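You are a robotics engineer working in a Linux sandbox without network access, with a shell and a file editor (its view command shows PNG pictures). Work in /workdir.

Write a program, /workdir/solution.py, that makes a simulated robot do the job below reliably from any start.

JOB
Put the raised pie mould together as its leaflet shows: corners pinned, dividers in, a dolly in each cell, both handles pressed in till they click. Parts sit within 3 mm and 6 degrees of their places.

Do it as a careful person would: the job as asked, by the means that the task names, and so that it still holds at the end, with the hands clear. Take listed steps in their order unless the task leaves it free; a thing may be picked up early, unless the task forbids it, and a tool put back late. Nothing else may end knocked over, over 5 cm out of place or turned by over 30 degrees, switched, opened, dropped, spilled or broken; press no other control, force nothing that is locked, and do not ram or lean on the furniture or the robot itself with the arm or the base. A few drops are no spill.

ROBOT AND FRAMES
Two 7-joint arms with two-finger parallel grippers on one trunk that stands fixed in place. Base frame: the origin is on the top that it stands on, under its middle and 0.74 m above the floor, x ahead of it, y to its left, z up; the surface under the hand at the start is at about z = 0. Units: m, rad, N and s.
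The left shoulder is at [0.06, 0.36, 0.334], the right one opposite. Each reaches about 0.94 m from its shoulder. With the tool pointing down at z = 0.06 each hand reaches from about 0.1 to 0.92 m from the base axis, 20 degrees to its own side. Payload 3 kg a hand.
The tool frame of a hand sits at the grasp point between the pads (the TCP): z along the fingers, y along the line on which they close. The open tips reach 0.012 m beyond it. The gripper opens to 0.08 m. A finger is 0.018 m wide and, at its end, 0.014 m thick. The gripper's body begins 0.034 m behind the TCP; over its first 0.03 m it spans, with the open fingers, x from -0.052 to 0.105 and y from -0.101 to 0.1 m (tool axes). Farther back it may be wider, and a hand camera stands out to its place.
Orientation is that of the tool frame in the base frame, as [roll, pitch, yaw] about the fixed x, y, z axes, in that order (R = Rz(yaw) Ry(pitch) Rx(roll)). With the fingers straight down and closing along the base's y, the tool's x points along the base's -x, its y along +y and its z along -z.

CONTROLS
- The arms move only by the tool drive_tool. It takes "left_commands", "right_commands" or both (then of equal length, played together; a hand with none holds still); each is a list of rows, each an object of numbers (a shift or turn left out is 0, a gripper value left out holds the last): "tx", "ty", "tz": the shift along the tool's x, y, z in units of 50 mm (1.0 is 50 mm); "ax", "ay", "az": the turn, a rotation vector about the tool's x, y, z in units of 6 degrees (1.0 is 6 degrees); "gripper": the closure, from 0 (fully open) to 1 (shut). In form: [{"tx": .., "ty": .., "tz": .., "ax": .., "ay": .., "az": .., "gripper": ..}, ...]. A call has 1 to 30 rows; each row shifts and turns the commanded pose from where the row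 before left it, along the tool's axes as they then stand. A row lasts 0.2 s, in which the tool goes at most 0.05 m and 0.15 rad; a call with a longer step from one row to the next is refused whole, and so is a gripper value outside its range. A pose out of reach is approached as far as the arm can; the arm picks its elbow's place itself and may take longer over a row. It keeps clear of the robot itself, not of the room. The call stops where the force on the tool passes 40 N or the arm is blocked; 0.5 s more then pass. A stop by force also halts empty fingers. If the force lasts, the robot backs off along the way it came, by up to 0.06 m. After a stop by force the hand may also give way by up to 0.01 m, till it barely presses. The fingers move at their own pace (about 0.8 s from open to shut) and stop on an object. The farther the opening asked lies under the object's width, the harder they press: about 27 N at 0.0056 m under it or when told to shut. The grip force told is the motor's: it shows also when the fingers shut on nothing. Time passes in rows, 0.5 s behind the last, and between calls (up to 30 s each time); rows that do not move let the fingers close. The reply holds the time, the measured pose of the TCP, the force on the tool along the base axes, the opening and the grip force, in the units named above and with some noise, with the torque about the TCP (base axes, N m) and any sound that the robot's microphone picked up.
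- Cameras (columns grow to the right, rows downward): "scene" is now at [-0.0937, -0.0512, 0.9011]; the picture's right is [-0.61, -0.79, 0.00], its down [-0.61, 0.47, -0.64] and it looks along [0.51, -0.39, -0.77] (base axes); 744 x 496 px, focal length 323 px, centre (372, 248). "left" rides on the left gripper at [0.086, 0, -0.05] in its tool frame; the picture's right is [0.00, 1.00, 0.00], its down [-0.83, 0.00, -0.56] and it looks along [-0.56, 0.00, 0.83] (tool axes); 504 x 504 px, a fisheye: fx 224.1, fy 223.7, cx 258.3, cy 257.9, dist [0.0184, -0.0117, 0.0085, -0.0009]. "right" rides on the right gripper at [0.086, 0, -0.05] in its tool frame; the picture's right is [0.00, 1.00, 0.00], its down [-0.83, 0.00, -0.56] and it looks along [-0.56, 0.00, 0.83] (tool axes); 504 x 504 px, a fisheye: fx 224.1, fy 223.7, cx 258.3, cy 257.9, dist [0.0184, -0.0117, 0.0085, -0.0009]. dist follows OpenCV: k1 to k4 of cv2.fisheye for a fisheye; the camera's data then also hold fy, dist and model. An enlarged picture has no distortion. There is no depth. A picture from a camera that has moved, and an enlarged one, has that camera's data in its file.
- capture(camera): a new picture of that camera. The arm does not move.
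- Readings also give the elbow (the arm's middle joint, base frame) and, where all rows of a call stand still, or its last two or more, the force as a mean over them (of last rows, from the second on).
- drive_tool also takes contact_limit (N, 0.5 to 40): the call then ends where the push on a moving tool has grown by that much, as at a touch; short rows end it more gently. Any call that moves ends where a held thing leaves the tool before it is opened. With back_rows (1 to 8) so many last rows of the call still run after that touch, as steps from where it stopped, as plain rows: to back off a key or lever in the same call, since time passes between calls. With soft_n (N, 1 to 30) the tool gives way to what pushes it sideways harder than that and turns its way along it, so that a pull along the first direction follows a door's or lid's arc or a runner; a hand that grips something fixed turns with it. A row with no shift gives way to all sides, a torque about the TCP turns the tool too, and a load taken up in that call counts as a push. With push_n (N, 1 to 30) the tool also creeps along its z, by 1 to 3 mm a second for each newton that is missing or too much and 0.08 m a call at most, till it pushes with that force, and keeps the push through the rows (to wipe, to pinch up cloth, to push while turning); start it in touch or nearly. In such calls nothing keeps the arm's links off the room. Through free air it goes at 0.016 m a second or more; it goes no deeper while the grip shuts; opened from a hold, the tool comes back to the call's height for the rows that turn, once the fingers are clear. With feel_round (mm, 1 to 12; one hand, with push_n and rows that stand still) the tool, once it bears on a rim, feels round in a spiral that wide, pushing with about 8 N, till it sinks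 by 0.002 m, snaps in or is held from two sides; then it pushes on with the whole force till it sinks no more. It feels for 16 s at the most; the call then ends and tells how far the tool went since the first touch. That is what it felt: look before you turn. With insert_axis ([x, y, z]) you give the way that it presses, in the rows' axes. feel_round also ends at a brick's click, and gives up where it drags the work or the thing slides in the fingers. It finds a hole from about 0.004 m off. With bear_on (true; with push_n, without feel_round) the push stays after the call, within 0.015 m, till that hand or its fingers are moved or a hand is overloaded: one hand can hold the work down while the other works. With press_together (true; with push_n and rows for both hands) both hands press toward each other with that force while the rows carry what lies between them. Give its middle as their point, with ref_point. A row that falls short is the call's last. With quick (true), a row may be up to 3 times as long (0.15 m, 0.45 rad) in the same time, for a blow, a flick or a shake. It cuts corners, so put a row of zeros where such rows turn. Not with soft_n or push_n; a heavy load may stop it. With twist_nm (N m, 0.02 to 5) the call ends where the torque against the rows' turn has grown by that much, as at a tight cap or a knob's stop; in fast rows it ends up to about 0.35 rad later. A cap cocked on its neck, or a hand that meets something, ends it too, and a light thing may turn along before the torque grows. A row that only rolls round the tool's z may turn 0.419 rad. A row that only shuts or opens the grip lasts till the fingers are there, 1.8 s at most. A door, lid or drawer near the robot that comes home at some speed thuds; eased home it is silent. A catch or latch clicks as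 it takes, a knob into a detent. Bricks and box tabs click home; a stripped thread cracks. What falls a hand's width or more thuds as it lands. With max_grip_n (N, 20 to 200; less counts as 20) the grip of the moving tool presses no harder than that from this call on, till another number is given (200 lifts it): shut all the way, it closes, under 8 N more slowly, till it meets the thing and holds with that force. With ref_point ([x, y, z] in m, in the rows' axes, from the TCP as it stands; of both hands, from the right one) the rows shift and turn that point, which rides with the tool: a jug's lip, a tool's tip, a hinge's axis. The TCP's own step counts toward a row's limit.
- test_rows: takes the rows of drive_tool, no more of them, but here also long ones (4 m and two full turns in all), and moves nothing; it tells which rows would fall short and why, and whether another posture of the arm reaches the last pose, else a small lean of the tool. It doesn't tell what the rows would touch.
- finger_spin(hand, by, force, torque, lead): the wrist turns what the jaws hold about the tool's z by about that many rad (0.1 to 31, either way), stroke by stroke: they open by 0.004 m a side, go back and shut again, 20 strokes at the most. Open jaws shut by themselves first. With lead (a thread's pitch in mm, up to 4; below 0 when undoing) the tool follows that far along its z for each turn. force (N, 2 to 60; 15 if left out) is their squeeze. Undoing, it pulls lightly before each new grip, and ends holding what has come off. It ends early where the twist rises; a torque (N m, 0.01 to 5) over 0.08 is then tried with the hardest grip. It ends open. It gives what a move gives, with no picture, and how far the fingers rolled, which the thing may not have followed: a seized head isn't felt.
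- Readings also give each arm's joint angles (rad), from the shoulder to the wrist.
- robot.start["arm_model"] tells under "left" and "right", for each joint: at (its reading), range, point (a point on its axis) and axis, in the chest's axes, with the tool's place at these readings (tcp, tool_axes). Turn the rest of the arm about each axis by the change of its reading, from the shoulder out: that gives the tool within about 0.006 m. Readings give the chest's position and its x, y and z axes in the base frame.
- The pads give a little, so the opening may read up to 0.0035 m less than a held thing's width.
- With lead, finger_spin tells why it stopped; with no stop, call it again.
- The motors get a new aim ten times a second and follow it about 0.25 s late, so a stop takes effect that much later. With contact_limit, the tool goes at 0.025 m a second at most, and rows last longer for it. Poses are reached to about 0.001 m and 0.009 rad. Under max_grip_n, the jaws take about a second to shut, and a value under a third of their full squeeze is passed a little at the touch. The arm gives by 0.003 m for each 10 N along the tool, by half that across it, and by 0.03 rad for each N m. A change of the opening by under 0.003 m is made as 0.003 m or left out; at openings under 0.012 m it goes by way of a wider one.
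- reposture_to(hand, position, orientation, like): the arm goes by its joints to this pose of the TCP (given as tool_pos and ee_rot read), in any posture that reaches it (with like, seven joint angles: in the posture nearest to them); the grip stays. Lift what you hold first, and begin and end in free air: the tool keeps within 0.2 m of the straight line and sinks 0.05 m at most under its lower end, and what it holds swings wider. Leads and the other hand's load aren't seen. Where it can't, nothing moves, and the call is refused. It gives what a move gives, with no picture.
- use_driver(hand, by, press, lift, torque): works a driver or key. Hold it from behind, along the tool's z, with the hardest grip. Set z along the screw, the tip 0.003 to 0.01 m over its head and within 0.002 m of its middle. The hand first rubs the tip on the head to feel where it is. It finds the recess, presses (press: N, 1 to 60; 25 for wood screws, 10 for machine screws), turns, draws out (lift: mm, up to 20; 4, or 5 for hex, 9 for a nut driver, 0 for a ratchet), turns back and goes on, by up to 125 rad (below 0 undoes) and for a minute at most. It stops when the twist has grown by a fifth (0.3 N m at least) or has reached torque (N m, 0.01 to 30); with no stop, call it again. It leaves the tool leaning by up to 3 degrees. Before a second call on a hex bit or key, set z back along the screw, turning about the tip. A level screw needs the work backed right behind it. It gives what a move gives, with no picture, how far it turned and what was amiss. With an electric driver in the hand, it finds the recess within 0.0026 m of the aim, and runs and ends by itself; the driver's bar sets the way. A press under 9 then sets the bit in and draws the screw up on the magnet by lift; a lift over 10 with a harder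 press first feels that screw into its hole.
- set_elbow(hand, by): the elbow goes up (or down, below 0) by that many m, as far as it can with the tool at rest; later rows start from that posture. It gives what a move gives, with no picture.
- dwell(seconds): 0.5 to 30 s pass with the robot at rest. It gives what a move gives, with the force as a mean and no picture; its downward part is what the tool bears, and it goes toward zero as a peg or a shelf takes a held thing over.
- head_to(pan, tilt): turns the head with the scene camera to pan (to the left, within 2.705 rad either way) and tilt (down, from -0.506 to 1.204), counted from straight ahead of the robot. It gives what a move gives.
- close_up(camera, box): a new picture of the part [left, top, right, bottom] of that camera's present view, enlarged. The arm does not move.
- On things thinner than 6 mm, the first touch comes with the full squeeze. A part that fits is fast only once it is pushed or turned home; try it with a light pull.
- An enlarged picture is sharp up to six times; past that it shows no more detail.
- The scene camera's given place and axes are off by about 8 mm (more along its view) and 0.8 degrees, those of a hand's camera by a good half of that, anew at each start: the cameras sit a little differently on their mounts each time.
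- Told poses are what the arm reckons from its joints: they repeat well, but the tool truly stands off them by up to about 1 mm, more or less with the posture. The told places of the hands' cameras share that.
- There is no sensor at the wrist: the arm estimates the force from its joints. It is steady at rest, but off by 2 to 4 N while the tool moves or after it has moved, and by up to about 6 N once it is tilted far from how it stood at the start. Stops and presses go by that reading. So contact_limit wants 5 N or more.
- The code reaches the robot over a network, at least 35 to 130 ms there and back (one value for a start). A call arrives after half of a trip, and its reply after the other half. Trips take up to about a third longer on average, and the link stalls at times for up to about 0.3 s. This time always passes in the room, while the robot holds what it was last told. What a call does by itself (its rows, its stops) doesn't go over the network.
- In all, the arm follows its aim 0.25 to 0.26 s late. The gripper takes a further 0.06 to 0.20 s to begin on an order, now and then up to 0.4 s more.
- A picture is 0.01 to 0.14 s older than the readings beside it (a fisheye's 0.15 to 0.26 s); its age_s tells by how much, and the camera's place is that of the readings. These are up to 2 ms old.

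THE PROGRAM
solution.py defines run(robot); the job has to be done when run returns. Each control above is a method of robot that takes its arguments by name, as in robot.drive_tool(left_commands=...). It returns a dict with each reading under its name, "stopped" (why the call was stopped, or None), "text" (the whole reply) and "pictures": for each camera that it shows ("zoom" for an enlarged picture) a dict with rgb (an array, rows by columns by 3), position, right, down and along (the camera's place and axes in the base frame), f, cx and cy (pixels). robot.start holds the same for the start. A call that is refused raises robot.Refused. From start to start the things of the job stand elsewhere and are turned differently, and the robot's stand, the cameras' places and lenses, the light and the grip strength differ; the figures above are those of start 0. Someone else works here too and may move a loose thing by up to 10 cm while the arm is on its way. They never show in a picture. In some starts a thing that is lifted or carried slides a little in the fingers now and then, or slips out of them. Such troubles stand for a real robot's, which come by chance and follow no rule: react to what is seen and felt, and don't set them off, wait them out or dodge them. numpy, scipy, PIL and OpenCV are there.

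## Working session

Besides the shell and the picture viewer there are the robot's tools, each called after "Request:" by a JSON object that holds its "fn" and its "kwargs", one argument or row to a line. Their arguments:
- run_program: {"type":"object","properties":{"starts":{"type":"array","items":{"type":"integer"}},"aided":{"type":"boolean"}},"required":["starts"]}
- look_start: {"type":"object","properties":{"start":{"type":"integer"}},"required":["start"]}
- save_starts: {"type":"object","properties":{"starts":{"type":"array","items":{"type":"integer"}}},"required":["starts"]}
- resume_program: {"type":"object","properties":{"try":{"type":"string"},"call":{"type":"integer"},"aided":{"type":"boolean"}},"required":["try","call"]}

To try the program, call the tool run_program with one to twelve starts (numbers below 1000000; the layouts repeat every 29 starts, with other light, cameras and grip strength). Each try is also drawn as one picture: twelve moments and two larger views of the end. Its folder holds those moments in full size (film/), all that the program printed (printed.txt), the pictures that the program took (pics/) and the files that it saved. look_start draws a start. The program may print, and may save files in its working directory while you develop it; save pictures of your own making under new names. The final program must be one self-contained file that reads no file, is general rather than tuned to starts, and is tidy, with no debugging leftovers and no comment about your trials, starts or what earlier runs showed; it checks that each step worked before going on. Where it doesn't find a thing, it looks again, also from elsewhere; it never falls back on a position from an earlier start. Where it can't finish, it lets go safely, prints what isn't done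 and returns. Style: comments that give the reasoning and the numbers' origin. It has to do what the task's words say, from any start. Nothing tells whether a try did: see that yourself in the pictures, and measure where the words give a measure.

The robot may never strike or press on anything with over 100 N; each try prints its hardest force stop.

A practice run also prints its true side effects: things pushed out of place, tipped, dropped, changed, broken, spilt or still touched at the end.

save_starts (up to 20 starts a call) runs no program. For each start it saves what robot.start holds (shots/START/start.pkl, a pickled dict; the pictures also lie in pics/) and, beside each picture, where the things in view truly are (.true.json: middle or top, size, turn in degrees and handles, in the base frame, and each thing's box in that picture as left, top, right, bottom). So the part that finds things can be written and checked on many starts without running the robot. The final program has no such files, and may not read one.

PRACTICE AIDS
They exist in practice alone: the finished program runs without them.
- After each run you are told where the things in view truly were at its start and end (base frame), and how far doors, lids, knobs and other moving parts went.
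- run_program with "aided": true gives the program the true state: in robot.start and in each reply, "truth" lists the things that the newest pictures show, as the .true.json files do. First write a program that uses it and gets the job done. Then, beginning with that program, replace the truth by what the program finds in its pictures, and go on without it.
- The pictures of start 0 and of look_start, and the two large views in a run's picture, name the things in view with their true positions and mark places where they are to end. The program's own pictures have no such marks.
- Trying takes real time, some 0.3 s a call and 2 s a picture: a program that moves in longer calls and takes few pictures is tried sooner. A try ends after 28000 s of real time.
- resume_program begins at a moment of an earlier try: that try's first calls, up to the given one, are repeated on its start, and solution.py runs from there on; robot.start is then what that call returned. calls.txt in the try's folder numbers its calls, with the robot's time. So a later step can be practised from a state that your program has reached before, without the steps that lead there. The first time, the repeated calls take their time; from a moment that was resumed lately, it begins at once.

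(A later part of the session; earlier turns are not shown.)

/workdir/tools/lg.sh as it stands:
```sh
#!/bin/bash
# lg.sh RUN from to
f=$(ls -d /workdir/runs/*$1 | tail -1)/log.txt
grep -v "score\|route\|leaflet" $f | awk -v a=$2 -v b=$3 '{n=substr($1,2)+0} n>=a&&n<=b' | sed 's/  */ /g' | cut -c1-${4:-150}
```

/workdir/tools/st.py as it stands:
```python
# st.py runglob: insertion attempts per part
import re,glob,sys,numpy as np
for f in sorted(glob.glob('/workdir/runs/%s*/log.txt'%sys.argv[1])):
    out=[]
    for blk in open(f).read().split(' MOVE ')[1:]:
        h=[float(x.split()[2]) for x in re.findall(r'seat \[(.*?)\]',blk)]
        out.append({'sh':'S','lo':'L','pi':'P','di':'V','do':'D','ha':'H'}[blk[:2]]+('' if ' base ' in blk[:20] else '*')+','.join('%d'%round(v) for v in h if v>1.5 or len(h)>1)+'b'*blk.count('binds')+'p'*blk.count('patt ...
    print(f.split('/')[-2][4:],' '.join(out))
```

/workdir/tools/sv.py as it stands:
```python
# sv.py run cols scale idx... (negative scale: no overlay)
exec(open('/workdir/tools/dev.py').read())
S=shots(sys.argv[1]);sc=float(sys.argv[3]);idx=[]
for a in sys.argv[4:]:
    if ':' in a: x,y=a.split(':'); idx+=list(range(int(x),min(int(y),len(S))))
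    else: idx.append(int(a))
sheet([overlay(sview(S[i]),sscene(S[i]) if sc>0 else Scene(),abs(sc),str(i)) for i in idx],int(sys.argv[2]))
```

Request:
{"fn": "run_program", "kwargs": {
  "starts": [116,117,118,119,120,121,122,123,124,125,126,127]
}}

```text
start 116: the program ran to its end; ended at 686 s after 433 calls; force stops 0; side effects: none; picture: runs/020_start116/film.png
truly, at the start (base frame, m): mould base middle [0.377, -0.489, 0.007], turned -89.0 degrees; long mould wall middle [0.344, -0.222, 0.044], turned -85.0 degrees; short mould wall middle [0.279, -0.172, 0.044], turned -85.0 degrees; copper divider middle [0.22, -0.177, 0.048], turned -85.0 degrees; long mould wall middle [0.404, -0.216, 0.044], turned -85.0 degrees; short mould wall middle [0.29, -0.283, 0.044], turned -85.0 degrees; copper divider middle [0.23, -0.289, 0.048], turned -85.0 degrees; corner pin middle [0.414, -0.726, 0.048], turned -127.0 degrees; corner pin middle [0.388, -0.76, 0.048], turned -127.0 degrees; corner pin middle [0.452, -0.753, 0.048], turned -127.0 degrees; corner pin middle [0.425, -0.787, 0.048], turned -127.0 degrees; pie dolly middle [0.102, -0.633, 0.045], turned 110.0 degrees; pie dolly middle [0.202, -0.64, 0.045], turned -52.0 degrees; pie dolly middle [0.152, -0.485, 0.045], turned -137.0 degrees; mould handle middle [0.39, -0.683, 0.043], turned -37.0 degrees; mould handle middle [0.341, -0.749, 0.043], turned -37.0 degrees
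truly, at the end (base frame, m): mould base middle [0.377, -0.489, 0.007], turned -89.0 degrees; long mould wall middle [0.345, -0.491, 0.04], turned 91.0 degrees; short mould wall middle [0.379, -0.58, 0.04], turned -179.0 degrees; copper divider middle [0.378, -0.519, 0.053], turned -179.0 degrees; long mould wall middle [0.409, -0.489, 0.04], turned -89.0 degrees; short mould wall middle [0.375, -0.4, 0.04], turned 1.0 degrees; copper divider middle [0.377, -0.461, 0.053], turned -179.0 degrees; corner pin middle [0.41, -0.579, 0.049], turned -129.0 degrees; corner pin middle [0.406, -0.399, 0.049], turned -109.0 degrees; corner pin middle [0.347, -0.581, 0.049], turned -158.0 degrees; corner pin middle [0.343, -0.401, 0.049], turned -157.0 degrees; pie dolly middle [0.377, -0.492, 0.059], turned 92.0 degrees; pie dolly middle [0.377, -0.431, 0.059], turned 1.0 degrees; pie dolly middle [0.379, -0.55, 0.059], turned -179.0 degrees; mould handle middle [0.379, -0.609, 0.025], turned -89.0 degrees; mould handle middle [0.374, -0.369, 0.025], turned -89.0 degrees
Looking again, because the arm does not take the posture that was planned.
The mould is together: every part is in its place and both handles have clicked.

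start 117: the program ran to its end; ended at 658 s after 388 calls; force stops 0; side effects: none; picture: runs/020_start117/film.png
truly, at the start (base frame, m): mould base middle [0.355, -0.305, 0.007], turned -56.0 degrees; long mould wall middle [0.308, -0.034, 0.044], turned -84.0 degrees; short mould wall middle [0.242, 0.015, 0.044], turned -84.0 degrees; copper divider middle [0.182, 0.009, 0.048], turned -84.0 degrees; long mould wall middle [0.367, -0.028, 0.044], turned -84.0 degrees; short mould wall middle [0.254, -0.096, 0.044], turned -84.0 degrees; copper divider middle [0.194, -0.103, 0.048], turned -84.0 degrees; corner pin middle [0.413, -0.517, 0.048], turned -97.0 degrees; corner pin middle [0.406, -0.56, 0.048], turned -97.0 degrees; corner pin middle [0.459, -0.522, 0.048], turned -97.0 degrees; corner pin middle [0.452, -0.565, 0.048], turned -97.0 degrees; pie dolly middle [0.162, -0.477, 0.045], turned -51.0 degrees; pie dolly middle [0.183, -0.216, 0.045], turned -91.0 degrees; pie dolly middle [0.28, -0.498, 0.045], turned -155.0 degrees; mould handle middle [0.37, -0.492, 0.043], turned -7.0 degrees; mould handle middle [0.36, -0.573, 0.043], turned -7.0 degrees
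truly, at the end (base frame, m): mould base middle [0.355, -0.305, 0.007], turned -56.0 degrees; long mould wall middle [0.328, -0.323, 0.04], turned 124.0 degrees; short mould wall middle [0.405, -0.379, 0.04], turned -146.0 degrees; copper divider middle [0.371, -0.329, 0.053], turned -146.0 degrees; long mould wall middle [0.382, -0.286, 0.04], turned -56.0 degrees; short mould wall middle [0.305, -0.23, 0.04], turned -146.0 degrees; copper divider middle [0.338, -0.281, 0.053], turned -146.0 degrees; corner pin middle [0.432, -0.361, 0.049], turned -101.0 degrees; corner pin middle [0.331, -0.212, 0.049], turned -56.0 degrees; corner pin middle [0.379, -0.397, 0.049], turned -56.0 degrees; corner pin middle [0.278, -0.248, 0.049], turned -78.0 degrees; pie dolly middle [0.356, -0.306, 0.059], turned -56.0 degrees; pie dolly middle [0.387, -0.353, 0.059], turned 124.0 degrees; pie dolly middle [0.323, -0.256, 0.059], turned -56.0 degrees; mould handle middle [0.422, -0.404, 0.025], turned -56.0 degrees; mould handle middle [0.288, -0.205, 0.025], turned 124.0 degrees
The mould is together: every part is in its place and both handles have clicked.

start 118: the program ran to its end; ended at 750 s after 447 calls; force stops 0; side effects: none; picture: runs/020_start118/film.png
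truly, at the start (base frame, m): mould base middle [0.153, -0.625, 0.007], turned -166.0 degrees; long mould wall middle [0.383, -0.135, 0.044], turned -85.0 degrees; short mould wall middle [0.319, -0.084, 0.044], turned -85.0 degrees; copper divider middle [0.259, -0.089, 0.048], turned -85.0 degrees; long mould wall middle [0.443, -0.13, 0.044], turned -85.0 degrees; short mould wall middle [0.328, -0.196, 0.044], turned -85.0 degrees; copper divider middle [0.268, -0.201, 0.048], turned -85.0 degrees; corner pin middle [0.385, -0.641, 0.048], turned -97.0 degrees; corner pin middle [0.379, -0.683, 0.048], turned -97.0 degrees; corner pin middle [0.432, -0.645, 0.048], turned -97.0 degrees; corner pin middle [0.425, -0.689, 0.048], turned -97.0 degrees; pie dolly middle [0.549, -0.694, 0.045], turned -147.0 degrees; pie dolly middle [0.262, -0.419, 0.045], turned -122.0 degrees; pie dolly middle [0.352, -0.449, 0.045], turned 111.0 degrees; mould handle middle [0.343, -0.616, 0.043], turned -7.0 degrees; mould handle middle [0.333, -0.697, 0.043], turned -7.0 degrees
truly, at the end (base frame, m): mould base middle [0.153, -0.625, 0.007], turned -165.0 degrees; long mould wall middle [0.145, -0.593, 0.04], turned 15.0 degrees; short mould wall middle [0.24, -0.602, 0.04], turned 104.0 degrees; copper divider middle [0.181, -0.617, 0.053], turned 105.0 degrees; long mould wall middle [0.161, -0.656, 0.04], turned -165.0 degrees; short mould wall middle [0.066, -0.648, 0.04], turned 105.0 degrees; copper divider middle [0.124, -0.631, 0.053], turned 105.0 degrees; corner pin middle [0.248, -0.633, 0.049], turned -122.0 degrees; corner pin middle [0.232, -0.571, 0.049], turned -165.0 degrees; corner pin middle [0.073, -0.678, 0.049], turned -145.0 degrees; corner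 pin middle [0.058, -0.617, 0.049], turned 172.0 degrees; pie dolly middle [0.153, -0.624, 0.059], turned 104.0 degrees; pie dolly middle [0.21, -0.61, 0.059], turned -76.0 degrees; pie dolly middle [0.096, -0.64, 0.059], turned 105.0 degrees; mould handle middle [0.269, -0.594, 0.025], turned 14.0 degrees; mould handle middle [0.037, -0.655, 0.025], turned -165.0 degrees
The mould is together: every part is in its place and both handles have clicked.

start 119: the program ran to its end; ended at 694 s after 426 calls; force stops 0; side effects: none; picture: runs/020_start119/film.png
truly, at the start (base frame, m): mould base middle [0.329, -0.203, 0.007], turned -90.0 degrees; long mould wall middle [0.419, 0.056, 0.044], turned -95.0 degrees; short mould wall middle [0.364, 0.117, 0.044], turned -95.0 degrees; copper divider middle [0.304, 0.122, 0.048], turned -95.0 degrees; long mould wall middle [0.479, 0.051, 0.044], turned -95.0 degrees; short mould wall middle [0.355, 0.005, 0.044], turned -95.0 degrees; copper divider middle [0.295, 0.01, 0.048], turned -95.0 degrees; corner pin middle [0.399, -0.455, 0.048], turned -104.0 degrees; corner pin middle [0.387, -0.496, 0.048], turned -104.0 degrees; corner pin middle [0.444, -0.465, 0.048], turned -104.0 degrees; corner pin middle [0.432, -0.507, 0.048], turned -104.0 degrees; pie dolly middle [0.225, -0.194, 0.045], turned -104.0 degrees; pie dolly middle [0.459, -0.29, 0.045], turned 165.0 degrees; pie dolly middle [0.22, -0.497, 0.045], turned -42.0 degrees; mould handle middle [0.36, -0.425, 0.043], turned -14.0 degrees; mould handle middle [0.34, -0.504, 0.043], turned -14.0 degrees
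truly, at the end (base frame, m): mould base middle [0.328, -0.203, 0.007], turned -91.0 degrees; long mould wall middle [0.361, -0.204, 0.04], turned -91.0 degrees; short mould wall middle [0.33, -0.113, 0.04], turned 179.0 degrees; copper divider middle [0.329, -0.174, 0.053], turned 180.0 degrees; long mould wall middle [0.297, -0.203, 0.04], turned 89.0 degrees; short mould wall middle [0.328, -0.294, 0.04], turned 179.0 degrees; copper divider middle [0.328, -0.232, 0.053], turned 179.0 degrees; corner pin middle [0.362, -0.113, 0.049], turned -53.0 degrees; corner pin middle [0.36, -0.294, 0.049], turned -136.0 degrees; corner pin middle [0.298, -0.112, 0.049], turned -68.0 degrees; corner pin middle [0.296, -0.293, 0.049], turned -90.0 degrees; pie dolly middle [0.33, -0.145, 0.059], turned -91.0 degrees; pie dolly middle [0.329, -0.203, 0.059], turned 180.0 degrees; pie dolly middle [0.327, -0.262, 0.059], turned 179.0 degrees; mould handle middle [0.33, -0.083, 0.025], turned 89.0 degrees; mould handle middle [0.327, -0.323, 0.025], turned -90.0 degrees
Looking again, because the arm does not take the posture that was planned.
The mould is together: every part is in its place and both handles have clicked.

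start 120: the program ran to its end; ended at 695 s after 433 calls; force stops 0; side effects: none; picture: runs/020_start120/film.png
truly, at the start (base frame, m): mould base middle [0.378, -0.201, 0.007], turned -92.0 degrees; long mould wall middle [0.261, 0.079, 0.044], turned -80.0 degrees; short mould wall middle [0.192, 0.124, 0.044], turned -80.0 degrees; copper divider middle [0.133, 0.113, 0.048], turned -80.0 degrees; long mould wall middle [0.32, 0.09, 0.044], turned -80.0 degrees; short mould wall middle [0.212, 0.014, 0.044], turned -80.0 degrees; copper divider middle [0.153, 0.003, 0.048], turned -80.0 degrees; corner pin middle [0.402, -0.405, 0.048], turned -92.0 degrees; corner pin middle [0.4, -0.449, 0.048], turned -92.0 degrees; corner pin middle [0.448, -0.406, 0.048], turned -92.0 degrees; corner pin middle [0.446, -0.449, 0.048], turned -92.0 degrees; pie dolly middle [0.105, -0.142, 0.045], turned -143.0 degrees; pie dolly middle [0.239, -0.141, 0.045], turned 30.0 degrees; pie dolly middle [0.407, -0.535, 0.045], turned 96.0 degrees; mould handle middle [0.358, -0.384, 0.043], turned -2.0 degrees; mould handle middle [0.355, -0.466, 0.043], turned -2.0 degrees
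truly, at the end (base frame, m): mould base middle [0.374, -0.197, 0.007], turned -90.0 degrees; long mould wall middle [0.342, -0.197, 0.04], turned 90.0 degrees; short mould wall middle [0.374, -0.107, 0.04], turned -180.0 degrees; copper divider middle [0.374, -0.168, 0.053], turned -180.0 degrees; long mould wall middle [0.407, -0.197, 0.048], turned -90.0 degrees; short mould wall middle [0.375, -0.287, 0.04], turned 0.0 degrees; copper divider middle [0.374, -0.225, 0.053], turned -180.0 degrees; corner pin middle [0.405, -0.106, 0.057], turned -37.0 degrees; corner pin middle [0.407, -0.286, 0.057], turned -98.0 degrees; corner pin middle [0.342, -0.107, 0.049], turned -78.0 degrees; corner pin middle [0.343, -0.287, 0.049], turned -83.0 degrees; pie dolly middle [0.375, -0.197, 0.059], turned 90.0 degrees; pie dolly middle [0.374, -0.138, 0.059], turned 90.0 degrees; pie dolly middle [0.374, -0.256, 0.059], turned 90.0 degrees; mould handle middle [0.374, -0.077, 0.025], turned 90.0 degrees; mould handle middle [0.375, -0.317, 0.025], turned -90.0 degrees
Looking again, because the arm does not take the posture that was planned.
The mould is together: every part is in its place and both handles have clicked.

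start 121: the program ran to its end; ended at 662 s after 426 calls; force stops 0; side effects: none; picture: runs/020_start121/film.png
truly, at the start (base frame, m): mould base middle [0.33, -0.205, 0.007], turned -90.0 degrees; long mould wall middle [0.409, 0.062, 0.044], turned -94.0 degrees; short mould wall middle [0.353, 0.123, 0.044], turned -94.0 degrees; copper divider middle [0.293, 0.127, 0.048], turned -94.0 degrees; long mould wall middle [0.468, 0.057, 0.044], turned -94.0 degrees; short mould wall middle [0.344, 0.011, 0.044], turned -94.0 degrees; copper divider middle [0.285, 0.016, 0.048], turned -94.0 degrees; corner pin middle [0.374, -0.464, 0.048], turned -97.0 degrees; corner pin middle [0.368, -0.507, 0.048], turned -97.0 degrees; corner pin middle [0.42, -0.469, 0.048], turned -97.0 degrees; corner pin middle [0.414, -0.512, 0.048], turned -97.0 degrees; pie dolly middle [0.199, -0.164, 0.045], turned 170.0 degrees; pie dolly middle [0.203, -0.236, 0.045], turned -117.0 degrees; pie dolly middle [0.239, -0.477, 0.045], turned 109.0 degrees; mould handle middle [0.332, -0.44, 0.043], turned -7.0 degrees; mould handle middle [0.322, -0.521, 0.043], turned -7.0 degrees
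truly, at the end (base frame, m): mould base middle [0.33, -0.205, 0.007], turned -90.0 degrees; long mould wall middle [0.362, -0.205, 0.04], turned -90.0 degrees; short mould wall middle [0.33, -0.115, 0.04], turned 180.0 degrees; copper divider middle [0.33, -0.175, 0.053], turned -180.0 degrees; long mould wall middle [0.298, -0.205, 0.04], turned 90.0 degrees; short mould wall middle [0.33, -0.295, 0.04], turned -180.0 degrees; copper divider middle [0.33, -0.233, 0.053], turned -180.0 degrees; corner pin middle [0.362, -0.114, 0.049], turned -49.0 degrees; corner pin middle [0.362, -0.295, 0.049], turned -90.0 degrees; corner pin middle [0.298, -0.115, 0.049], turned -70.0 degrees; corner pin middle [0.298, -0.295, 0.049], turned -91.0 degrees; pie dolly middle [0.33, -0.145, 0.059], turned -180.0 degrees; pie dolly middle [0.33, -0.205, 0.059], turned 90.0 degrees; pie dolly middle [0.33, -0.263, 0.059], turned 0.0 degrees; mould handle middle [0.33, -0.085, 0.025], turned 90.0 degrees; mould handle middle [0.33, -0.325, 0.025], turned -90.0 degrees
Looking again, because the arm does not take the posture that was planned.
The mould is together: every part is in its place and both handles have clicked.

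start 122: the program ran to its end; ended at 640 s after 388 calls; force stops 0; side effects: none; picture: runs/020_start122/film.png
truly, at the start (base frame, m): mould base middle [0.401, -0.21, 0.007], turned 104.0 degrees; long mould wall middle [0.34, 0.084, 0.044], turned -76.0 degrees; short mould wall middle [0.268, 0.124, 0.044], turned -76.0 degrees; copper divider middle [0.21, 0.109, 0.048], turned -76.0 degrees; long mould wall middle [0.398, 0.099, 0.044], turned -76.0 degrees; short mould wall middle [0.296, 0.015, 0.044], turned -76.0 degrees; copper divider middle [0.238, 0.0, 0.048], turned -76.0 degrees; corner pin middle [0.412, -0.457, 0.048], turned -80.0 degrees; corner pin middle [0.419, -0.499, 0.048], turned -80.0 degrees; corner pin middle [0.458, -0.447, 0.048], turned -80.0 degrees; corner pin middle [0.465, -0.491, 0.048], turned -80.0 degrees; pie dolly middle [0.237, -0.423, 0.045], turned 78.0 degrees; pie dolly middle [0.255, -0.322, 0.045], turned 46.0 degrees; pie dolly middle [0.143, -0.476, 0.045], turned -23.0 degrees; mould handle middle [0.365, -0.445, 0.043], turned 10.0 degrees; mould handle middle [0.379, -0.526, 0.043], turned 10.0 degrees
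truly, at the end (base frame, m): mould base middle [0.401, -0.21, 0.007], turned 103.0 degrees; long mould wall middle [0.37, -0.218, 0.04], turned 103.0 degrees; short mould wall middle [0.381, -0.123, 0.04], turned -167.0 degrees; copper divider middle [0.394, -0.183, 0.053], turned -167.0 degrees; long mould wall middle [0.432, -0.204, 0.04], turned -77.0 degrees; short mould wall middle [0.422, -0.298, 0.04], turned -167.0 degrees; copper divider middle [0.407, -0.239, 0.053], turned -167.0 degrees; corner pin middle [0.453, -0.292, 0.049], turned -32.0 degrees; corner pin middle [0.391, -0.306, 0.049], turned -122.0 degrees; corner pin middle [0.412, -0.116, 0.049], turned -30.0 degrees; corner pin middle [0.35, -0.13, 0.049], turned -32.0 degrees; pie dolly middle [0.401, -0.211, 0.059], turned 13.0 degrees; pie dolly middle [0.387, -0.153, 0.059], turned 103.0 degrees; pie dolly middle [0.198, -0.505, 0.023], turned 152.0 degrees; mould handle middle [0.364, -0.444, 0.043], turned 10.0 degrees; mould handle middle [0.378, -0.525, 0.043], turned 10.0 degrees
Looking again, because the dolly did not come out freely.
Looking again, because the dolly is not to be seen.
Looking again, because the dolly is not to be seen.
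Looking again, because the dolly is not to be seen.
Looking again, because the dolly is not to be seen.
Not finished, because the dolly is not to be seen. Not in place: 1 x dolly, 2 x handle.

start 123: the program ran to its end; ended at 1053 s after 577 calls; force stops 0; side effects: none; picture: runs/020_start123/film.png
truly, at the start (base frame, m): mould base middle [0.276, -0.459, 0.007], turned 81.0 degrees; long mould wall middle [0.421, -0.099, 0.044], turned -91.0 degrees; short mould wall middle [0.362, -0.042, 0.044], turned -91.0 degrees; copper divider middle [0.302, -0.041, 0.048], turned -91.0 degrees; long mould wall middle [0.481, -0.1, 0.044], turned -91.0 degrees; short mould wall middle [0.36, -0.154, 0.044], turned -91.0 degrees; copper divider middle [0.3, -0.153, 0.048], turned -91.0 degrees; corner pin middle [0.435, -0.582, 0.048], turned -85.0 degrees; corner pin middle [0.438, -0.625, 0.048], turned -85.0 degrees; corner pin middle [0.481, -0.577, 0.048], turned -85.0 degrees; corner pin middle [0.484, -0.621, 0.048], turned -85.0 degrees; pie dolly middle [0.14, -0.477, 0.045], turned 169.0 degrees; pie dolly middle [0.459, -0.349, 0.045], turned 58.0 degrees; pie dolly middle [0.14, -0.557, 0.045], turned 161.0 degrees; mould handle middle [0.388, -0.567, 0.043], turned 5.0 degrees; mould handle middle [0.396, -0.648, 0.043], turned 5.0 degrees
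truly, at the end (base frame, m): mould base middle [0.275, -0.459, 0.007], turned 81.0 degrees; long mould wall middle [0.307, -0.464, 0.04], turned -99.0 degrees; short mould wall middle [0.261, -0.548, 0.04], turned 170.0 degrees; copper divider middle [0.271, -0.487, 0.053], turned 170.0 degrees; long mould wall middle [0.244, -0.454, 0.04], turned 81.0 degrees; short mould wall middle [0.29, -0.37, 0.04], turned 171.0 degrees; copper divider middle [0.28, -0.43, 0.053], turned 171.0 degrees; corner pin middle [0.322, -0.375, 0.049], turned -144.0 degrees; corner pin middle [0.258, -0.364, 0.049], turned -76.0 degrees; corner pin middle [0.293, -0.553, 0.049], turned -146.0 degrees; corner pin middle [0.23, -0.543, 0.049], turned -123.0 degrees; pie dolly middle [0.286, -0.4, 0.059], turned -99.0 degrees; pie dolly middle [0.266, -0.517, 0.059], turned -9.0 degrees; pie dolly middle [0.276, -0.46, 0.059], turned 171.0 degrees; mould handle middle [0.256, -0.577, 0.025], turned -99.0 degrees; mould handle middle [0.295, -0.34, 0.025], turned -99.0 degrees
Looking again, because the arm does not take the posture that was planned.
Looking again, because the arm does not take the posture that was planned.
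Looking again, because the arm does not take the posture that was planned.
Looking again, because the arm does not take the posture that was planned.
Looking again, because the fingers met something at the handle.
Looking again, because the fingers met something at the handle.
Looking again, because the fingers met something at the handle.
Looking again, because the fingers met something at the handle.
The mould is together: every part is in its place and both handles have clicked.

start 124: the program ran to its end; ended at 869 s after 513 calls; force stops 0; side effects: none; picture: runs/020_start124/film.png
truly, at the start (base frame, m): mould base middle [0.277, -0.462, 0.007], turned -5.0 degrees; long mould wall middle [0.286, -0.164, 0.044], turned -77.0 degrees; short mould wall middle [0.215, -0.123, 0.044], turned -77.0 degrees; copper divider middle [0.157, -0.136, 0.048], turned -77.0 degrees; long mould wall middle [0.345, -0.15, 0.044], turned -77.0 degrees; short mould wall middle [0.24, -0.232, 0.044], turned -77.0 degrees; copper divider middle [0.182, -0.245, 0.048], turned -77.0 degrees; corner pin middle [0.424, -0.619, 0.048], turned -78.0 degrees; corner pin middle [0.432, -0.661, 0.048], turned -78.0 degrees; corner pin middle [0.469, -0.608, 0.048], turned -78.0 degrees; corner pin middle [0.477, -0.651, 0.048], turned -78.0 degrees; pie dolly middle [0.447, -0.326, 0.045], turned -96.0 degrees; pie dolly middle [0.187, -0.609, 0.045], turned 44.0 degrees; pie dolly middle [0.298, -0.665, 0.045], turned 15.0 degrees; mould handle middle [0.376, -0.608, 0.043], turned 12.0 degrees; mould handle middle [0.393, -0.689, 0.043], turned 12.0 degrees
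truly, at the end (base frame, m): mould base middle [0.365, -0.469, 0.007], turned -5.0 degrees; long mould wall middle [0.368, -0.437, 0.04], turned -5.0 degrees; short mould wall middle [0.455, -0.476, 0.04], turned 85.0 degrees; copper divider middle [0.395, -0.471, 0.053], turned 86.0 degrees; long mould wall middle [0.363, -0.501, 0.04], turned 175.0 degrees; short mould wall middle [0.275, -0.462, 0.04], turned 86.0 degrees; copper divider middle [0.337, -0.467, 0.053], turned 86.0 degrees; corner pin middle [0.458, -0.445, 0.049], turned -50.0 degrees; corner pin middle [0.278, -0.43, 0.049], turned -117.0 degrees; corner pin middle [0.453, -0.508, 0.049], turned -49.0 degrees; corner pin middle [0.273, -0.494, 0.049], turned -94.0 degrees; pie dolly middle [0.426, -0.474, 0.059], turned -94.0 degrees; pie dolly middle [0.366, -0.469, 0.059], turned 85.0 degrees; pie dolly middle [0.308, -0.465, 0.059], turned -5.0 degrees; mould handle middle [0.485, -0.479, 0.025], turned -5.0 degrees; mould handle middle [0.245, -0.459, 0.025], turned -5.0 degrees
Looking again, because the arm does not take the posture that was planned.
Looking again, because the arm does not take the posture that was planned.
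Looking again, because the arm was stopped on its way.
The mould is together: every part is in its place and both handles have clicked.

start 125: the program ran to its end; ended at 162 s after 101 calls; force stops 0; side effects: none; picture: runs/020_start125/film.png
truly, at the start (base frame, m): mould base middle [0.272, -0.398, 0.007], turned 175.0 degrees; long mould wall middle [0.351, -0.081, 0.044], turned -97.0 degrees; short mould wall middle [0.298, -0.018, 0.044], turned -97.0 degrees; copper divider middle [0.238, -0.011, 0.048], turned -97.0 degrees; long mould wall middle [0.41, -0.088, 0.044], turned -97.0 degrees; short mould wall middle [0.285, -0.13, 0.044], turned -97.0 degrees; copper divider middle [0.225, -0.122, 0.048], turned -97.0 degrees; corner pin middle [0.426, -0.525, 0.048], turned -89.0 degrees; corner pin middle [0.426, -0.568, 0.048], turned -89.0 degrees; corner pin middle [0.472, -0.523, 0.048], turned -89.0 degrees; corner pin middle [0.472, -0.567, 0.048], turned -89.0 degrees; pie dolly middle [0.189, -0.534, 0.045], turned -35.0 degrees; pie dolly middle [0.547, -0.598, 0.045], turned -131.0 degrees; pie dolly middle [0.29, -0.564, 0.045], turned -4.0 degrees; mould handle middle [0.381, -0.506, 0.043], turned 1.0 degrees; mould handle middle [0.382, -0.588, 0.043], turned 1.0 degrees
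truly, at the end (base frame, m): mould base middle [0.272, -0.398, 0.007], turned 175.0 degrees; long mould wall middle [0.351, -0.081, 0.044], turned -97.0 degrees; short mould wall middle [0.32, -0.458, 0.015], turned 106.0 degrees; copper divider middle [0.238, -0.011, 0.048], turned -97.0 degrees; long mould wall middle [0.41, -0.088, 0.044], turned -97.0 degrees; short mould wall middle [0.285, -0.13, 0.044], turned -97.0 degrees; copper divider middle [0.225, -0.122, 0.048], turned -97.0 degrees; corner pin middle [0.426, -0.525, 0.048], turned -89.0 degrees; corner pin middle [0.426, -0.568, 0.048], turned -89.0 degrees; corner pin middle [0.472, -0.523, 0.048], turned -89.0 degrees; corner pin middle [0.472, -0.567, 0.048], turned -89.0 degrees; pie dolly middle [0.189, -0.534, 0.045], turned -35.0 degrees; pie dolly middle [0.547, -0.598, 0.045], turned -131.0 degrees; pie dolly middle [0.29, -0.564, 0.045], turned -4.0 degrees; mould handle middle [0.381, -0.506, 0.043], turned 1.0 degrees; mould handle middle [0.382, -0.588, 0.043], turned 1.0 degrees
Looking again, because the arm was stopped on its way.
Looking again, because the short wall is not to be seen.
Looking again, because the short wall is not to be seen.
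Looking again, because the short wall is not to be seen.
Looking again, because the short wall is not to be seen.
Not finished, because the short wall is not to be seen. Not in place: 2 x short wall, 2 x long wall, 4 x pin, 2 x divider, 3 x dolly, 2 x handle.

start 126: the program ran to its end; ended at 667 s after 405 calls; force stops 0; side effects: none; picture: runs/020_start126/film.png
truly, at the start (base frame, m): mould base middle [0.33, -0.279, 0.007], turned -95.0 degrees; long mould wall middle [0.377, 0.001, 0.044], turned -90.0 degrees; short mould wall middle [0.317, 0.057, 0.044], turned -90.0 degrees; copper divider middle [0.257, 0.058, 0.048], turned -90.0 degrees; long mould wall middle [0.437, 0.001, 0.044], turned -90.0 degrees; short mould wall middle [0.317, -0.055, 0.044], turned -90.0 degrees; copper divider middle [0.257, -0.054, 0.048], turned -90.0 degrees; corner pin middle [0.376, -0.522, 0.048], turned -105.0 degrees; corner pin middle [0.364, -0.564, 0.048], turned -105.0 degrees; corner pin middle [0.421, -0.533, 0.048], turned -105.0 degrees; corner pin middle [0.409, -0.575, 0.048], turned -105.0 degrees; pie dolly middle [0.445, -0.368, 0.045], turned -41.0 degrees; pie dolly middle [0.192, -0.238, 0.045], turned -8.0 degrees; pie dolly middle [0.162, -0.491, 0.045], turned -7.0 degrees; mould handle middle [0.337, -0.492, 0.043], turned -15.0 degrees; mould handle middle [0.317, -0.571, 0.043], turned -15.0 degrees
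truly, at the end (base frame, m): mould base middle [0.329, -0.279, 0.007], turned -95.0 degrees; long mould wall middle [0.361, -0.282, 0.04], turned -95.0 degrees; short mould wall middle [0.337, -0.189, 0.04], turned 175.0 degrees; copper divider middle [0.331, -0.25, 0.053], turned 175.0 degrees; long mould wall middle [0.297, -0.276, 0.04], turned 85.0 degrees; short mould wall middle [0.322, -0.368, 0.04], turned 175.0 degrees; copper divider middle [0.326, -0.308, 0.053], turned 175.0 degrees; corner pin middle [0.369, -0.192, 0.049], turned -48.0 degrees; corner pin middle [0.354, -0.371, 0.049], turned -116.0 degrees; corner pin middle [0.305, -0.187, 0.049], turned -23.0 degrees; corner pin middle [0.29, -0.366, 0.049], turned -72.0 degrees; pie dolly middle [0.33, -0.28, 0.059], turned -5.0 degrees; pie dolly middle [0.334, -0.221, 0.059], turned -5.0 degrees; pie dolly middle [0.324, -0.338, 0.059], turned -95.0 degrees; mould handle middle [0.34, -0.159, 0.025], turned 85.0 degrees; mould handle middle [0.319, -0.398, 0.025], turned 85.0 degrees
Looking again, because the dolly has slipped out of the fingers.
The mould is together: every part is in its place and both handles have clicked.

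start 127: the program ran to its end; ended at 579 s after 354 calls; force stops 0; side effects: none; picture: runs/020_start127/film.png
truly, at the start (base frame, m): mould base middle [0.289, -0.246, 0.007], turned -8.0 degrees; long mould wall middle [0.381, -0.005, 0.044], turned -81.0 degrees; short mould wall middle [0.313, 0.04, 0.044], turned -81.0 degrees; copper divider middle [0.254, 0.031, 0.048], turned -81.0 degrees; long mould wall middle [0.44, 0.005, 0.044], turned -81.0 degrees; short mould wall middle [0.331, -0.07, 0.044], turned -81.0 degrees; copper divider middle [0.272, -0.08, 0.048], turned -81.0 degrees; corner pin middle [0.334, -0.545, 0.048], turned -82.0 degrees; corner pin middle [0.339, -0.588, 0.048], turned -82.0 degrees; corner pin middle [0.38, -0.538, 0.048], turned -82.0 degrees; corner pin middle [0.385, -0.581, 0.048], turned -82.0 degrees; pie dolly middle [0.214, -0.535, 0.045], turned -5.0 degrees; pie dolly middle [0.334, -0.375, 0.045], turned 173.0 degrees; pie dolly middle [0.445, -0.449, 0.045], turned -99.0 degrees; mould handle middle [0.287, -0.532, 0.043], turned 8.0 degrees; mould handle middle [0.298, -0.613, 0.043], turned 8.0 degrees
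truly, at the end (base frame, m): mould base middle [0.361, -0.255, 0.007], turned -8.0 degrees; long mould wall middle [0.357, -0.287, 0.04], turned 172.0 degrees; short mould wall middle [0.45, -0.268, 0.04], turned -98.0 degrees; copper divider middle [0.391, -0.259, 0.053], turned -98.0 degrees; long mould wall middle [0.366, -0.223, 0.04], turned -8.0 degrees; short mould wall middle [0.272, -0.242, 0.04], turned -99.0 degrees; copper divider middle [0.333, -0.251, 0.053], turned -98.0 degrees; corner pin middle [0.446, -0.299, 0.049], turned -55.0 degrees; corner pin middle [0.268, -0.274, 0.049], turned -98.0 degrees; corner pin middle [0.455, -0.237, 0.049], turned -52.0 degrees; corner pin middle [0.277, -0.211, 0.049], turned -75.0 degrees; pie dolly middle [0.214, -0.536, 0.045], turned -8.0 degrees; pie dolly middle [0.232, -0.442, 0.023], turned -10.0 degrees; pie dolly middle [0.445, -0.449, 0.045], turned -99.0 degrees; mould handle middle [0.287, -0.531, 0.043], turned 8.0 degrees; mould handle middle [0.298, -0.613, 0.043], turned 8.0 degrees
Looking again, because the arm was stopped on its way.
Looking again, because the dolly is not to be seen.
Looking again, because the dolly is not to be seen.
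Looking again, because the dolly is not to be seen.
Looking again, because the dolly is not to be seen.
Not finished, because the dolly is not to be seen. Not in place: 3 x dolly, 2 x handle.
```

```bash
cd /workdir && python tools/st.py 020; grep -n "MOVE long" runs/020_start120/log.txt | cut -c1-160; tools/lg.sh 020_start120 20 36 170 | grep -v "calibr\|refused\|off post" | head -60
```

```text
start116 S S L Lbb P9p P10p P10p P9p V V* V D D! D D H H2
start117 S S L Lb P9p P8p P9p P9p V V D D D Hbb H
start118 S S Lb Lb P10p P9p P10p P9p V V D D D Hb H*bb H
start119 S S L L P10p P10p P9p P10p V V D D D! D H H*bb Hb
start120 S S L Lbb P9p P9p P10p P9p V6,0bbbb V D D D Hb H! H
start121 S S L L P10p P9p P9p P10p V V D D D H H* H! H
start122 S S Lb Lbb P9p P9p P10p P9p V V D D D*!!!!!
start123 S S L Lb P! P9p P10p P9p P10p V V D D D*! D*! D*! D* D* D H H*bb H! H! H! H! Hb
start124 S S Lbb Lbb P! P9p P9p P9p P10p V V*bb V D D D! D H H* H! H
start125 S!!!!!
start126 S S Lbb L P8p P9p P9p P9p V V D! D D D Hb Hb
start127 S S Lb Lbb P9p P10p P10p P10p V V D!!!!!
135:[18] MOVE long wall base [0.    0.032] cost 0.6 lean 0.20 [ 0.8  0.2  0.3  2.2 -0.2  0.9 -0.5] [ 0.5 -0.2 -0.   2.7 -0.3  0.8 -0.9] t 108.7
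155:[24] MOVE long wall base [ 0.    -0.032] cost 1.9 lean 0.30 [-0.5  1.2  1.6  2.5 -1.4  1.  -2.9] [ 0.6 -0.3 -0.   2.8 -0.3  0.9 -0.7] t 145.8
[20] fit long wall [ 0.1 1.1 0.3 8.5 -0.1 3.2] sup 0.47 0.48 n 381
[20] miss [ 0.3 -0.1 -0.1] lag [-0.4 0.1] [1. 0. 2.] [ 0.2 -0.2 1.7]
[20] gap 0.0041 [ 0.3 -0.1 1.8]
[21] fit long wall held [ 0.2 0. 0.7 -0.9 -1.4 -0.8] sup 0.71 0.73 n 452
[21] fit long wall held [ 0.1 0. 0.6 -0.8 0.5 -0.7] sup 0.71 0.72 n 449
[21] fit long wall held [ 0.2 0. 1. -1.2 -3. -1. ] sup 0.71 0.72 n 453
[22] fit base [-0.2 -0.7 -0.1 -0.8 -0.1 -1.1] sup 0.79 0.79 n 628
[23] fit long wall held [ 0.6 0. 1.1 -2. 6.5 -0.1] sup 0.55 0.56 n 451
[23] fit long wall held [ 0.6 0. 0.9 -2.5 7.9 -0.2] sup 0.54 0.56 n 449
[23] fit long wall held [ 0.6 0. 1.1 -2.8 6.9 -0.1] sup 0.54 0.55 n 453
[23] fit base alone [-0.2 0.1 0.5 -0.3 -0.5 0.6] sup 0.62 0.63 n 893
[23] miss [ 0.4 -0. -0.6] lag [-0.2 -0.4] [-2. 2. -2.] [ 1.2 -0.3 -0.3]
[23] miss [0.2 0.2 0.1] lag [ 0.3 -0.3] [-3. 2. -4.] [ 0.5 -0.6 1.1]
[23] seat [-0.391 0.129 -0.934] [-1.4 1. 0.6]
[24] fit long wall [ 0.3 0.4 -0.4 9.6 -0.5 -1.5] sup 0.54 0.56 n 329
[24] tow 0 None None
[24] MOVE long wall base [ 0. -0.032] cost 1.9 lean 0.30 [-0.5 1.2 1.6 2.5 -1.4 1. -2.9] [ 0.6 -0.3 -0. 2.8 -0.3 0.9 -0.7] t 145.8
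[25] fit rack [-0.5 0.2 0.2 1.6 5. -3.3] sup 0.75 0.75 n 1340
[26] fit long wall [-0.1 1.2 0.1 -2.7 -0.3 3.7] sup 0.59 0.61 n 393
[26] miss [-0.5 0.2 -0.3] lag [ 0. -0.6] [-4. -0. 1.] [ 1.6 0.4 -0.3]
[26] gap 0.0041 [ 0. 0.5 -0.6]
[27] fit long wall held [ 0.5 -0.1 0.3 -1.9 -0.6 -4.8] sup 0.76 0.77 n 426
[27] fit long wall held [ 0.4 -0.1 -0.1 -1.7 0.5 -4.9] sup 0.75 0.76 n 425
[27] fit long wall held [ 0.4 -0.1 0.3 -2.4 -3.3 -5.3] sup 0.75 0.76 n 420
[28] fit base [-0.3 -0.6 0.1 -1.4 1.3 1.2] sup 0.70 0.70 n 866
[29] fit long wall held [ 0.9 -0.4 0.5 -2.3 2.1 -3.6] sup 0.63 0.64 n 423
[29] fit long wall held [ 0.8 -0.4 0.2 -2.9 2.3 -3.8] sup 0.63 0.65 n 424
[29] fit long wall held [ 1.1 -0.4 0.6 -3.2 5. -3.6] sup 0.64 0.66 n 425
[29] fit base alone [-0.2 -0. 0.3 0.2 0.7 0.1] sup 0.67 0.68 n 542
[29] miss [-0.6 -0.3 -0.3] lag [ 0.8 -0. ] [-3. 1. 2.] [ 0.9 -0.5 -1. ]
[29] miss [ 0.4 0.4 -0.1] lag [-0.1 -0.3] [-3. 1. 2.] [ 0.5 0.5 -0.6]
[29] binds 7.834572887710817 [-0.3 1.8 4. ]
[29] binds 7.734572887710815 [-0.9 0.5 2.8]
[29] FEEL time: 187.2 right joints allow a turn about the tool's z of: [2.618, -3.316] the right tool went since the first touch: [0.0001, 0.0008, -0.0086] stopped in row
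[29] STOP stopped in row 2 (right hand): it sank and bears again, or is held from two sides; the commanded pose is now the measured one [ 1. -1.3 2.3] 0.0041
[29] seat [ 0.562 -0.271 -0.861] [ 1. -1.5 2.2]
[30] fit long wall [ 0.1 0.5 -0.4 -2.3 0.8 -0.3] sup 0.60 0.61 n 487
[30] MOVE pin base [-0.09 0.032] cost 1.0 lean 0.20 [ 0. -0.4 -0.1 2.8 -0.2 0.9 -0.7] [ 0.4 -0.1 0.2 2.5 -0.2 0.9 -0.8] t 194.2
[31] fit block [ 1.2 -1.4 -0.1 -0.5 -0.3 -3. ] sup 0.52 0.52 n 827
[32] fit pin [-1.4 0.6 0.6 -0.4 24.2 0. ] sup 0.75 0.76 n 266
[32] miss [0.1 0.4 0. ] lag [-0.5 -0.2] [2. 3. 0.] [-1.1 -0.8 1. ]
[32] gap 0.0134 [-1.1 -0.9 1.2]
[33] fit pin held [ 0.5 0.4 -0.1 9. -11.9 0. ] sup 0.84 0.85 n 258
[33] fit pin held [-0.4 0.3 14.2 9.2 14.8 -0. ] sup 0.40 0.42 n 300
[33] fit pin held [ 0.4 0.4 -0.1 9.1 -13.2 0.2] sup 0.84 0.85 n 257
[34] fit base [-0.3 -0.1 0.9 -1.5 -0.8 -0.8] sup 0.70 0.70 n 1459
[35] fit pin held [ 0.1 0.4 -0.2 8.1 -5.1 0. ] sup 0.85 0.87 n 244
[35] fit pin held [ 0.3 0.4 -0.3 8. -11.3 0. ] sup 0.83 0.84 n 245
[35] fit pin held [ 0.2 0.4 -0.2 8.1 -6.7 -0.1] sup 0.84 0.85 n 244
[35] fit base alone [-0.2 0.1 0.1 -0. -1.5 1. ] sup 0.85 0.85 n 552
[35] miss [ 0.7 0.3 -0.3] lag [-0.3 -0.4] [-1. 1. 2.] [1.2 0.2 2. ]
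[35] miss [ 0.2 0.3 -0.3] lag [0.5 0.1] [-1. 1. 2.] [ 1. -0.8 0.9]
[35] seat [ 0.285 -0.041 9.326] [ 0.3 0. -0.7]
[35] patted 0.0010207688517741842 [ 0.2 -1.1 0.6]
[35] MOVE pin base [-0.09 -0.032] cost 0.9 lean 0.20 [ 0.1 -0.2 -0.2 2.7 -0.3 0.8 -1. ] [ 0.5 -0.3 0.2 2.6 -0.1 0.9 -0.7] t 230.6
[36] fit block [ 1.6 1.9 -0.3 -1.6 0.4 -0.5] sup 0.64 0.64 n 733
```

```bash
cd /workdir && for s in 116 119 121; do grep -B7 "TROUBLE the arm does not" runs/020_start$s/log.txt | grep "off post\|refused" | sed 's/  */ /g' | cut -c1-170; done; grep -H "STOP\|thud" runs/020_start12[24567]/log.txt | grep -v "sank" | sed 's/  */ /g;s/the commanded pose is now the measured one//' | cut -c15-150
```

```text
[75] off posture [ 0.055 0.078 -0.057 0.011 -0.067 -0.06 0.054] 0.031171824826116284
[75] off posture [ 0.057 0.079 -0.057 0.009 -0.067 -0.06 0.057] 0.031614409476405016
[75] off posture [ 0.057 0.079 -0.057 0.009 -0.067 -0.06 0.057] 0.031614409476405016
[74] off posture [ 0.236 0.074 -0.258 -0.017 -0.065 0.099 0.063] 0.045288672836220456
[74] off posture [ 0.237 0.074 -0.26 -0.017 -0.065 0.099 0.063] 0.04550227185096703
[74] off posture [ 0.237 0.074 -0.26 -0.017 -0.065 0.099 0.063] 0.04550227185096703
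[91] off posture [ 0.405 -0.001 -0.407 0. -0.005 -0. 0.003] 0.0321436413334786
[91] off posture [ 0.407 0.001 -0.407 0. -0.005 -0. 0.003] 0.03230036318984799
[91] off posture [ 0.407 0.001 -0.407 0. -0.005 -0. 0.003] 0.03230036318984799
122/log.txt:[76] STOP stopped in row 2 (right hand): the held thing left the tool;  [ 0.8 -1.7 0.5] 0.0
124/log.txt:[110] STOP stopped (right hand): the arm was blocked (arm near the robot's body);  [ 1.1 -0.5 0.9] 0.048
125/log.txt:[8] HEARD heard: thud 52.1
125/log.txt:[8] STOP stopped (right hand): the held thing left the tool;  [-0.7 1.1 1.7] 0.0
126/log.txt:[64] STOP stopped in row 6 (right hand): the held thing left the tool;  [0.5 0.4 0.6] 0.0
127/log.txt:[67] STOP stopped (right hand): the held thing left the tool;  [ 0.9 -0.9 0.2] 0.0
```

```bash
cd /workdir && tools/lg.sh 020_start120 50 60 230 | grep -v "calibr\|refused\|off post\|held" | sed 's/right joints allow.*right tool//' | head -40; python tools/sv.py 020_start120 3 1.0 53 54 56 57 58 63
```

```text
[50] fit base alone [-0.6 0.2 0.3 0.1 -1.7 4.4] sup 0.73 0.74 n 684
[50] miss [ 0.1 0.7 -0.4] lag [-0.2 -0. ] [ 2. -1. 4.] [-0.2 2.3 -1. ]
[50] miss [ 0.1 0.1 -0.3] lag [0. 0.7] [ 2. -1. 4.] [-1.4 1.3 0.2]
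[50] seat [-0.187 0.028 9.41 ] [-0.1 1.5 -0.2]
[50] patted 0.0018567570077116236 [0.3 1.2 1.8]
[50] MOVE divider base [-0.029 0. ] cost 1.2 lean 0.10 [-0.1 0.9 1.6 2.3 -1. 1.3 0.4] [ 0.1 -0.3 0.4 2.7 0.2 0.8 0.4] t 342.3
[51] fit rack [-0. -0.7 -0.2 -0.1 1.4 4. ] sup 0.75 0.75 n 678
[52] fit divider [-1.4 2.2 0.3 11.1 -0.6 -6.3] sup 0.80 0.81 n 309
[52] miss [ 0.5 -0.4 0. ] lag [-0. 0.6] [-4. 0. -5.] [ 1.5 -0.9 1.4]
[52] gap 0.0031 [0.8 0.1 1.6]
[54] fit base [-0.5 0.2 -0.1 1. 3. -3.9] sup 0.73 0.73 n 1314
[55] fit base alone [ 0.1 -0.1 0.6 -0.3 0.4 2.2] sup 0.61 0.62 n 600
[55] miss [ 0.5 0.3 -0.4] lag [-0.1 -0.1] [-1. 5. 4.] [ 0.6 -0.7 -0.3]
[55] binds 10.93649880574577 [ 0.7 0.3 -2.4]
[55] binds 9.93649880574577 [ 0.4 1. -2.6]
[55] FEEL time: 392.3  went since the first touch: [-0.0052, -0.0023, -0.0027] [-3. 1.4 5.8]
[55] binds 7.03413945695671 [-1.1 3.2 1.2]
[55] FEEL time: 411.3  went since the first touch: [-0.0027, 0.0025, -0.0011] [-7.3 -3.9 10.6]
[55] seat [7.331 0.423 5.811] [-4. -1.6 3. ]
[55] binds 5.834530781579764 [-4. -1.6 3. ]
[57] fit base [-3.7 4. 0.2 0.2 -3.8 40.5] sup 0.46 0.46 n 1513
[58] fit base alone [ 0.1 0.1 -0.4 -1.8 -0.7 -0.1] sup 0.75 0.76 n 606
[58] miss [-0.2 0.6 -0.3] lag [-0.1 -0.1] [1. 3. 2.] [0.4 0.3 0.7]
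[58] seat [-0.08 -0.155 -0.332] [1. 0.9 1.6]
[59] fit divider [-0.7 -0.3 0.2 -5.3 0.2 -3.9] sup 0.69 0.71 n 199
[59] MOVE divider base [0.029 0. ] cost 2.6 lean 0.20 [-0.4 1.1 1.8 2.5 -1. 1.5 0.4] [ 0.2 -0.4 0.1 2.7 0.1 0.9 0.3] t 434.3
[60] fit rack [ 1.6 -0.9 -1.5 -2. -1.6 -2.4] sup 0.79 0.79 n 887
```

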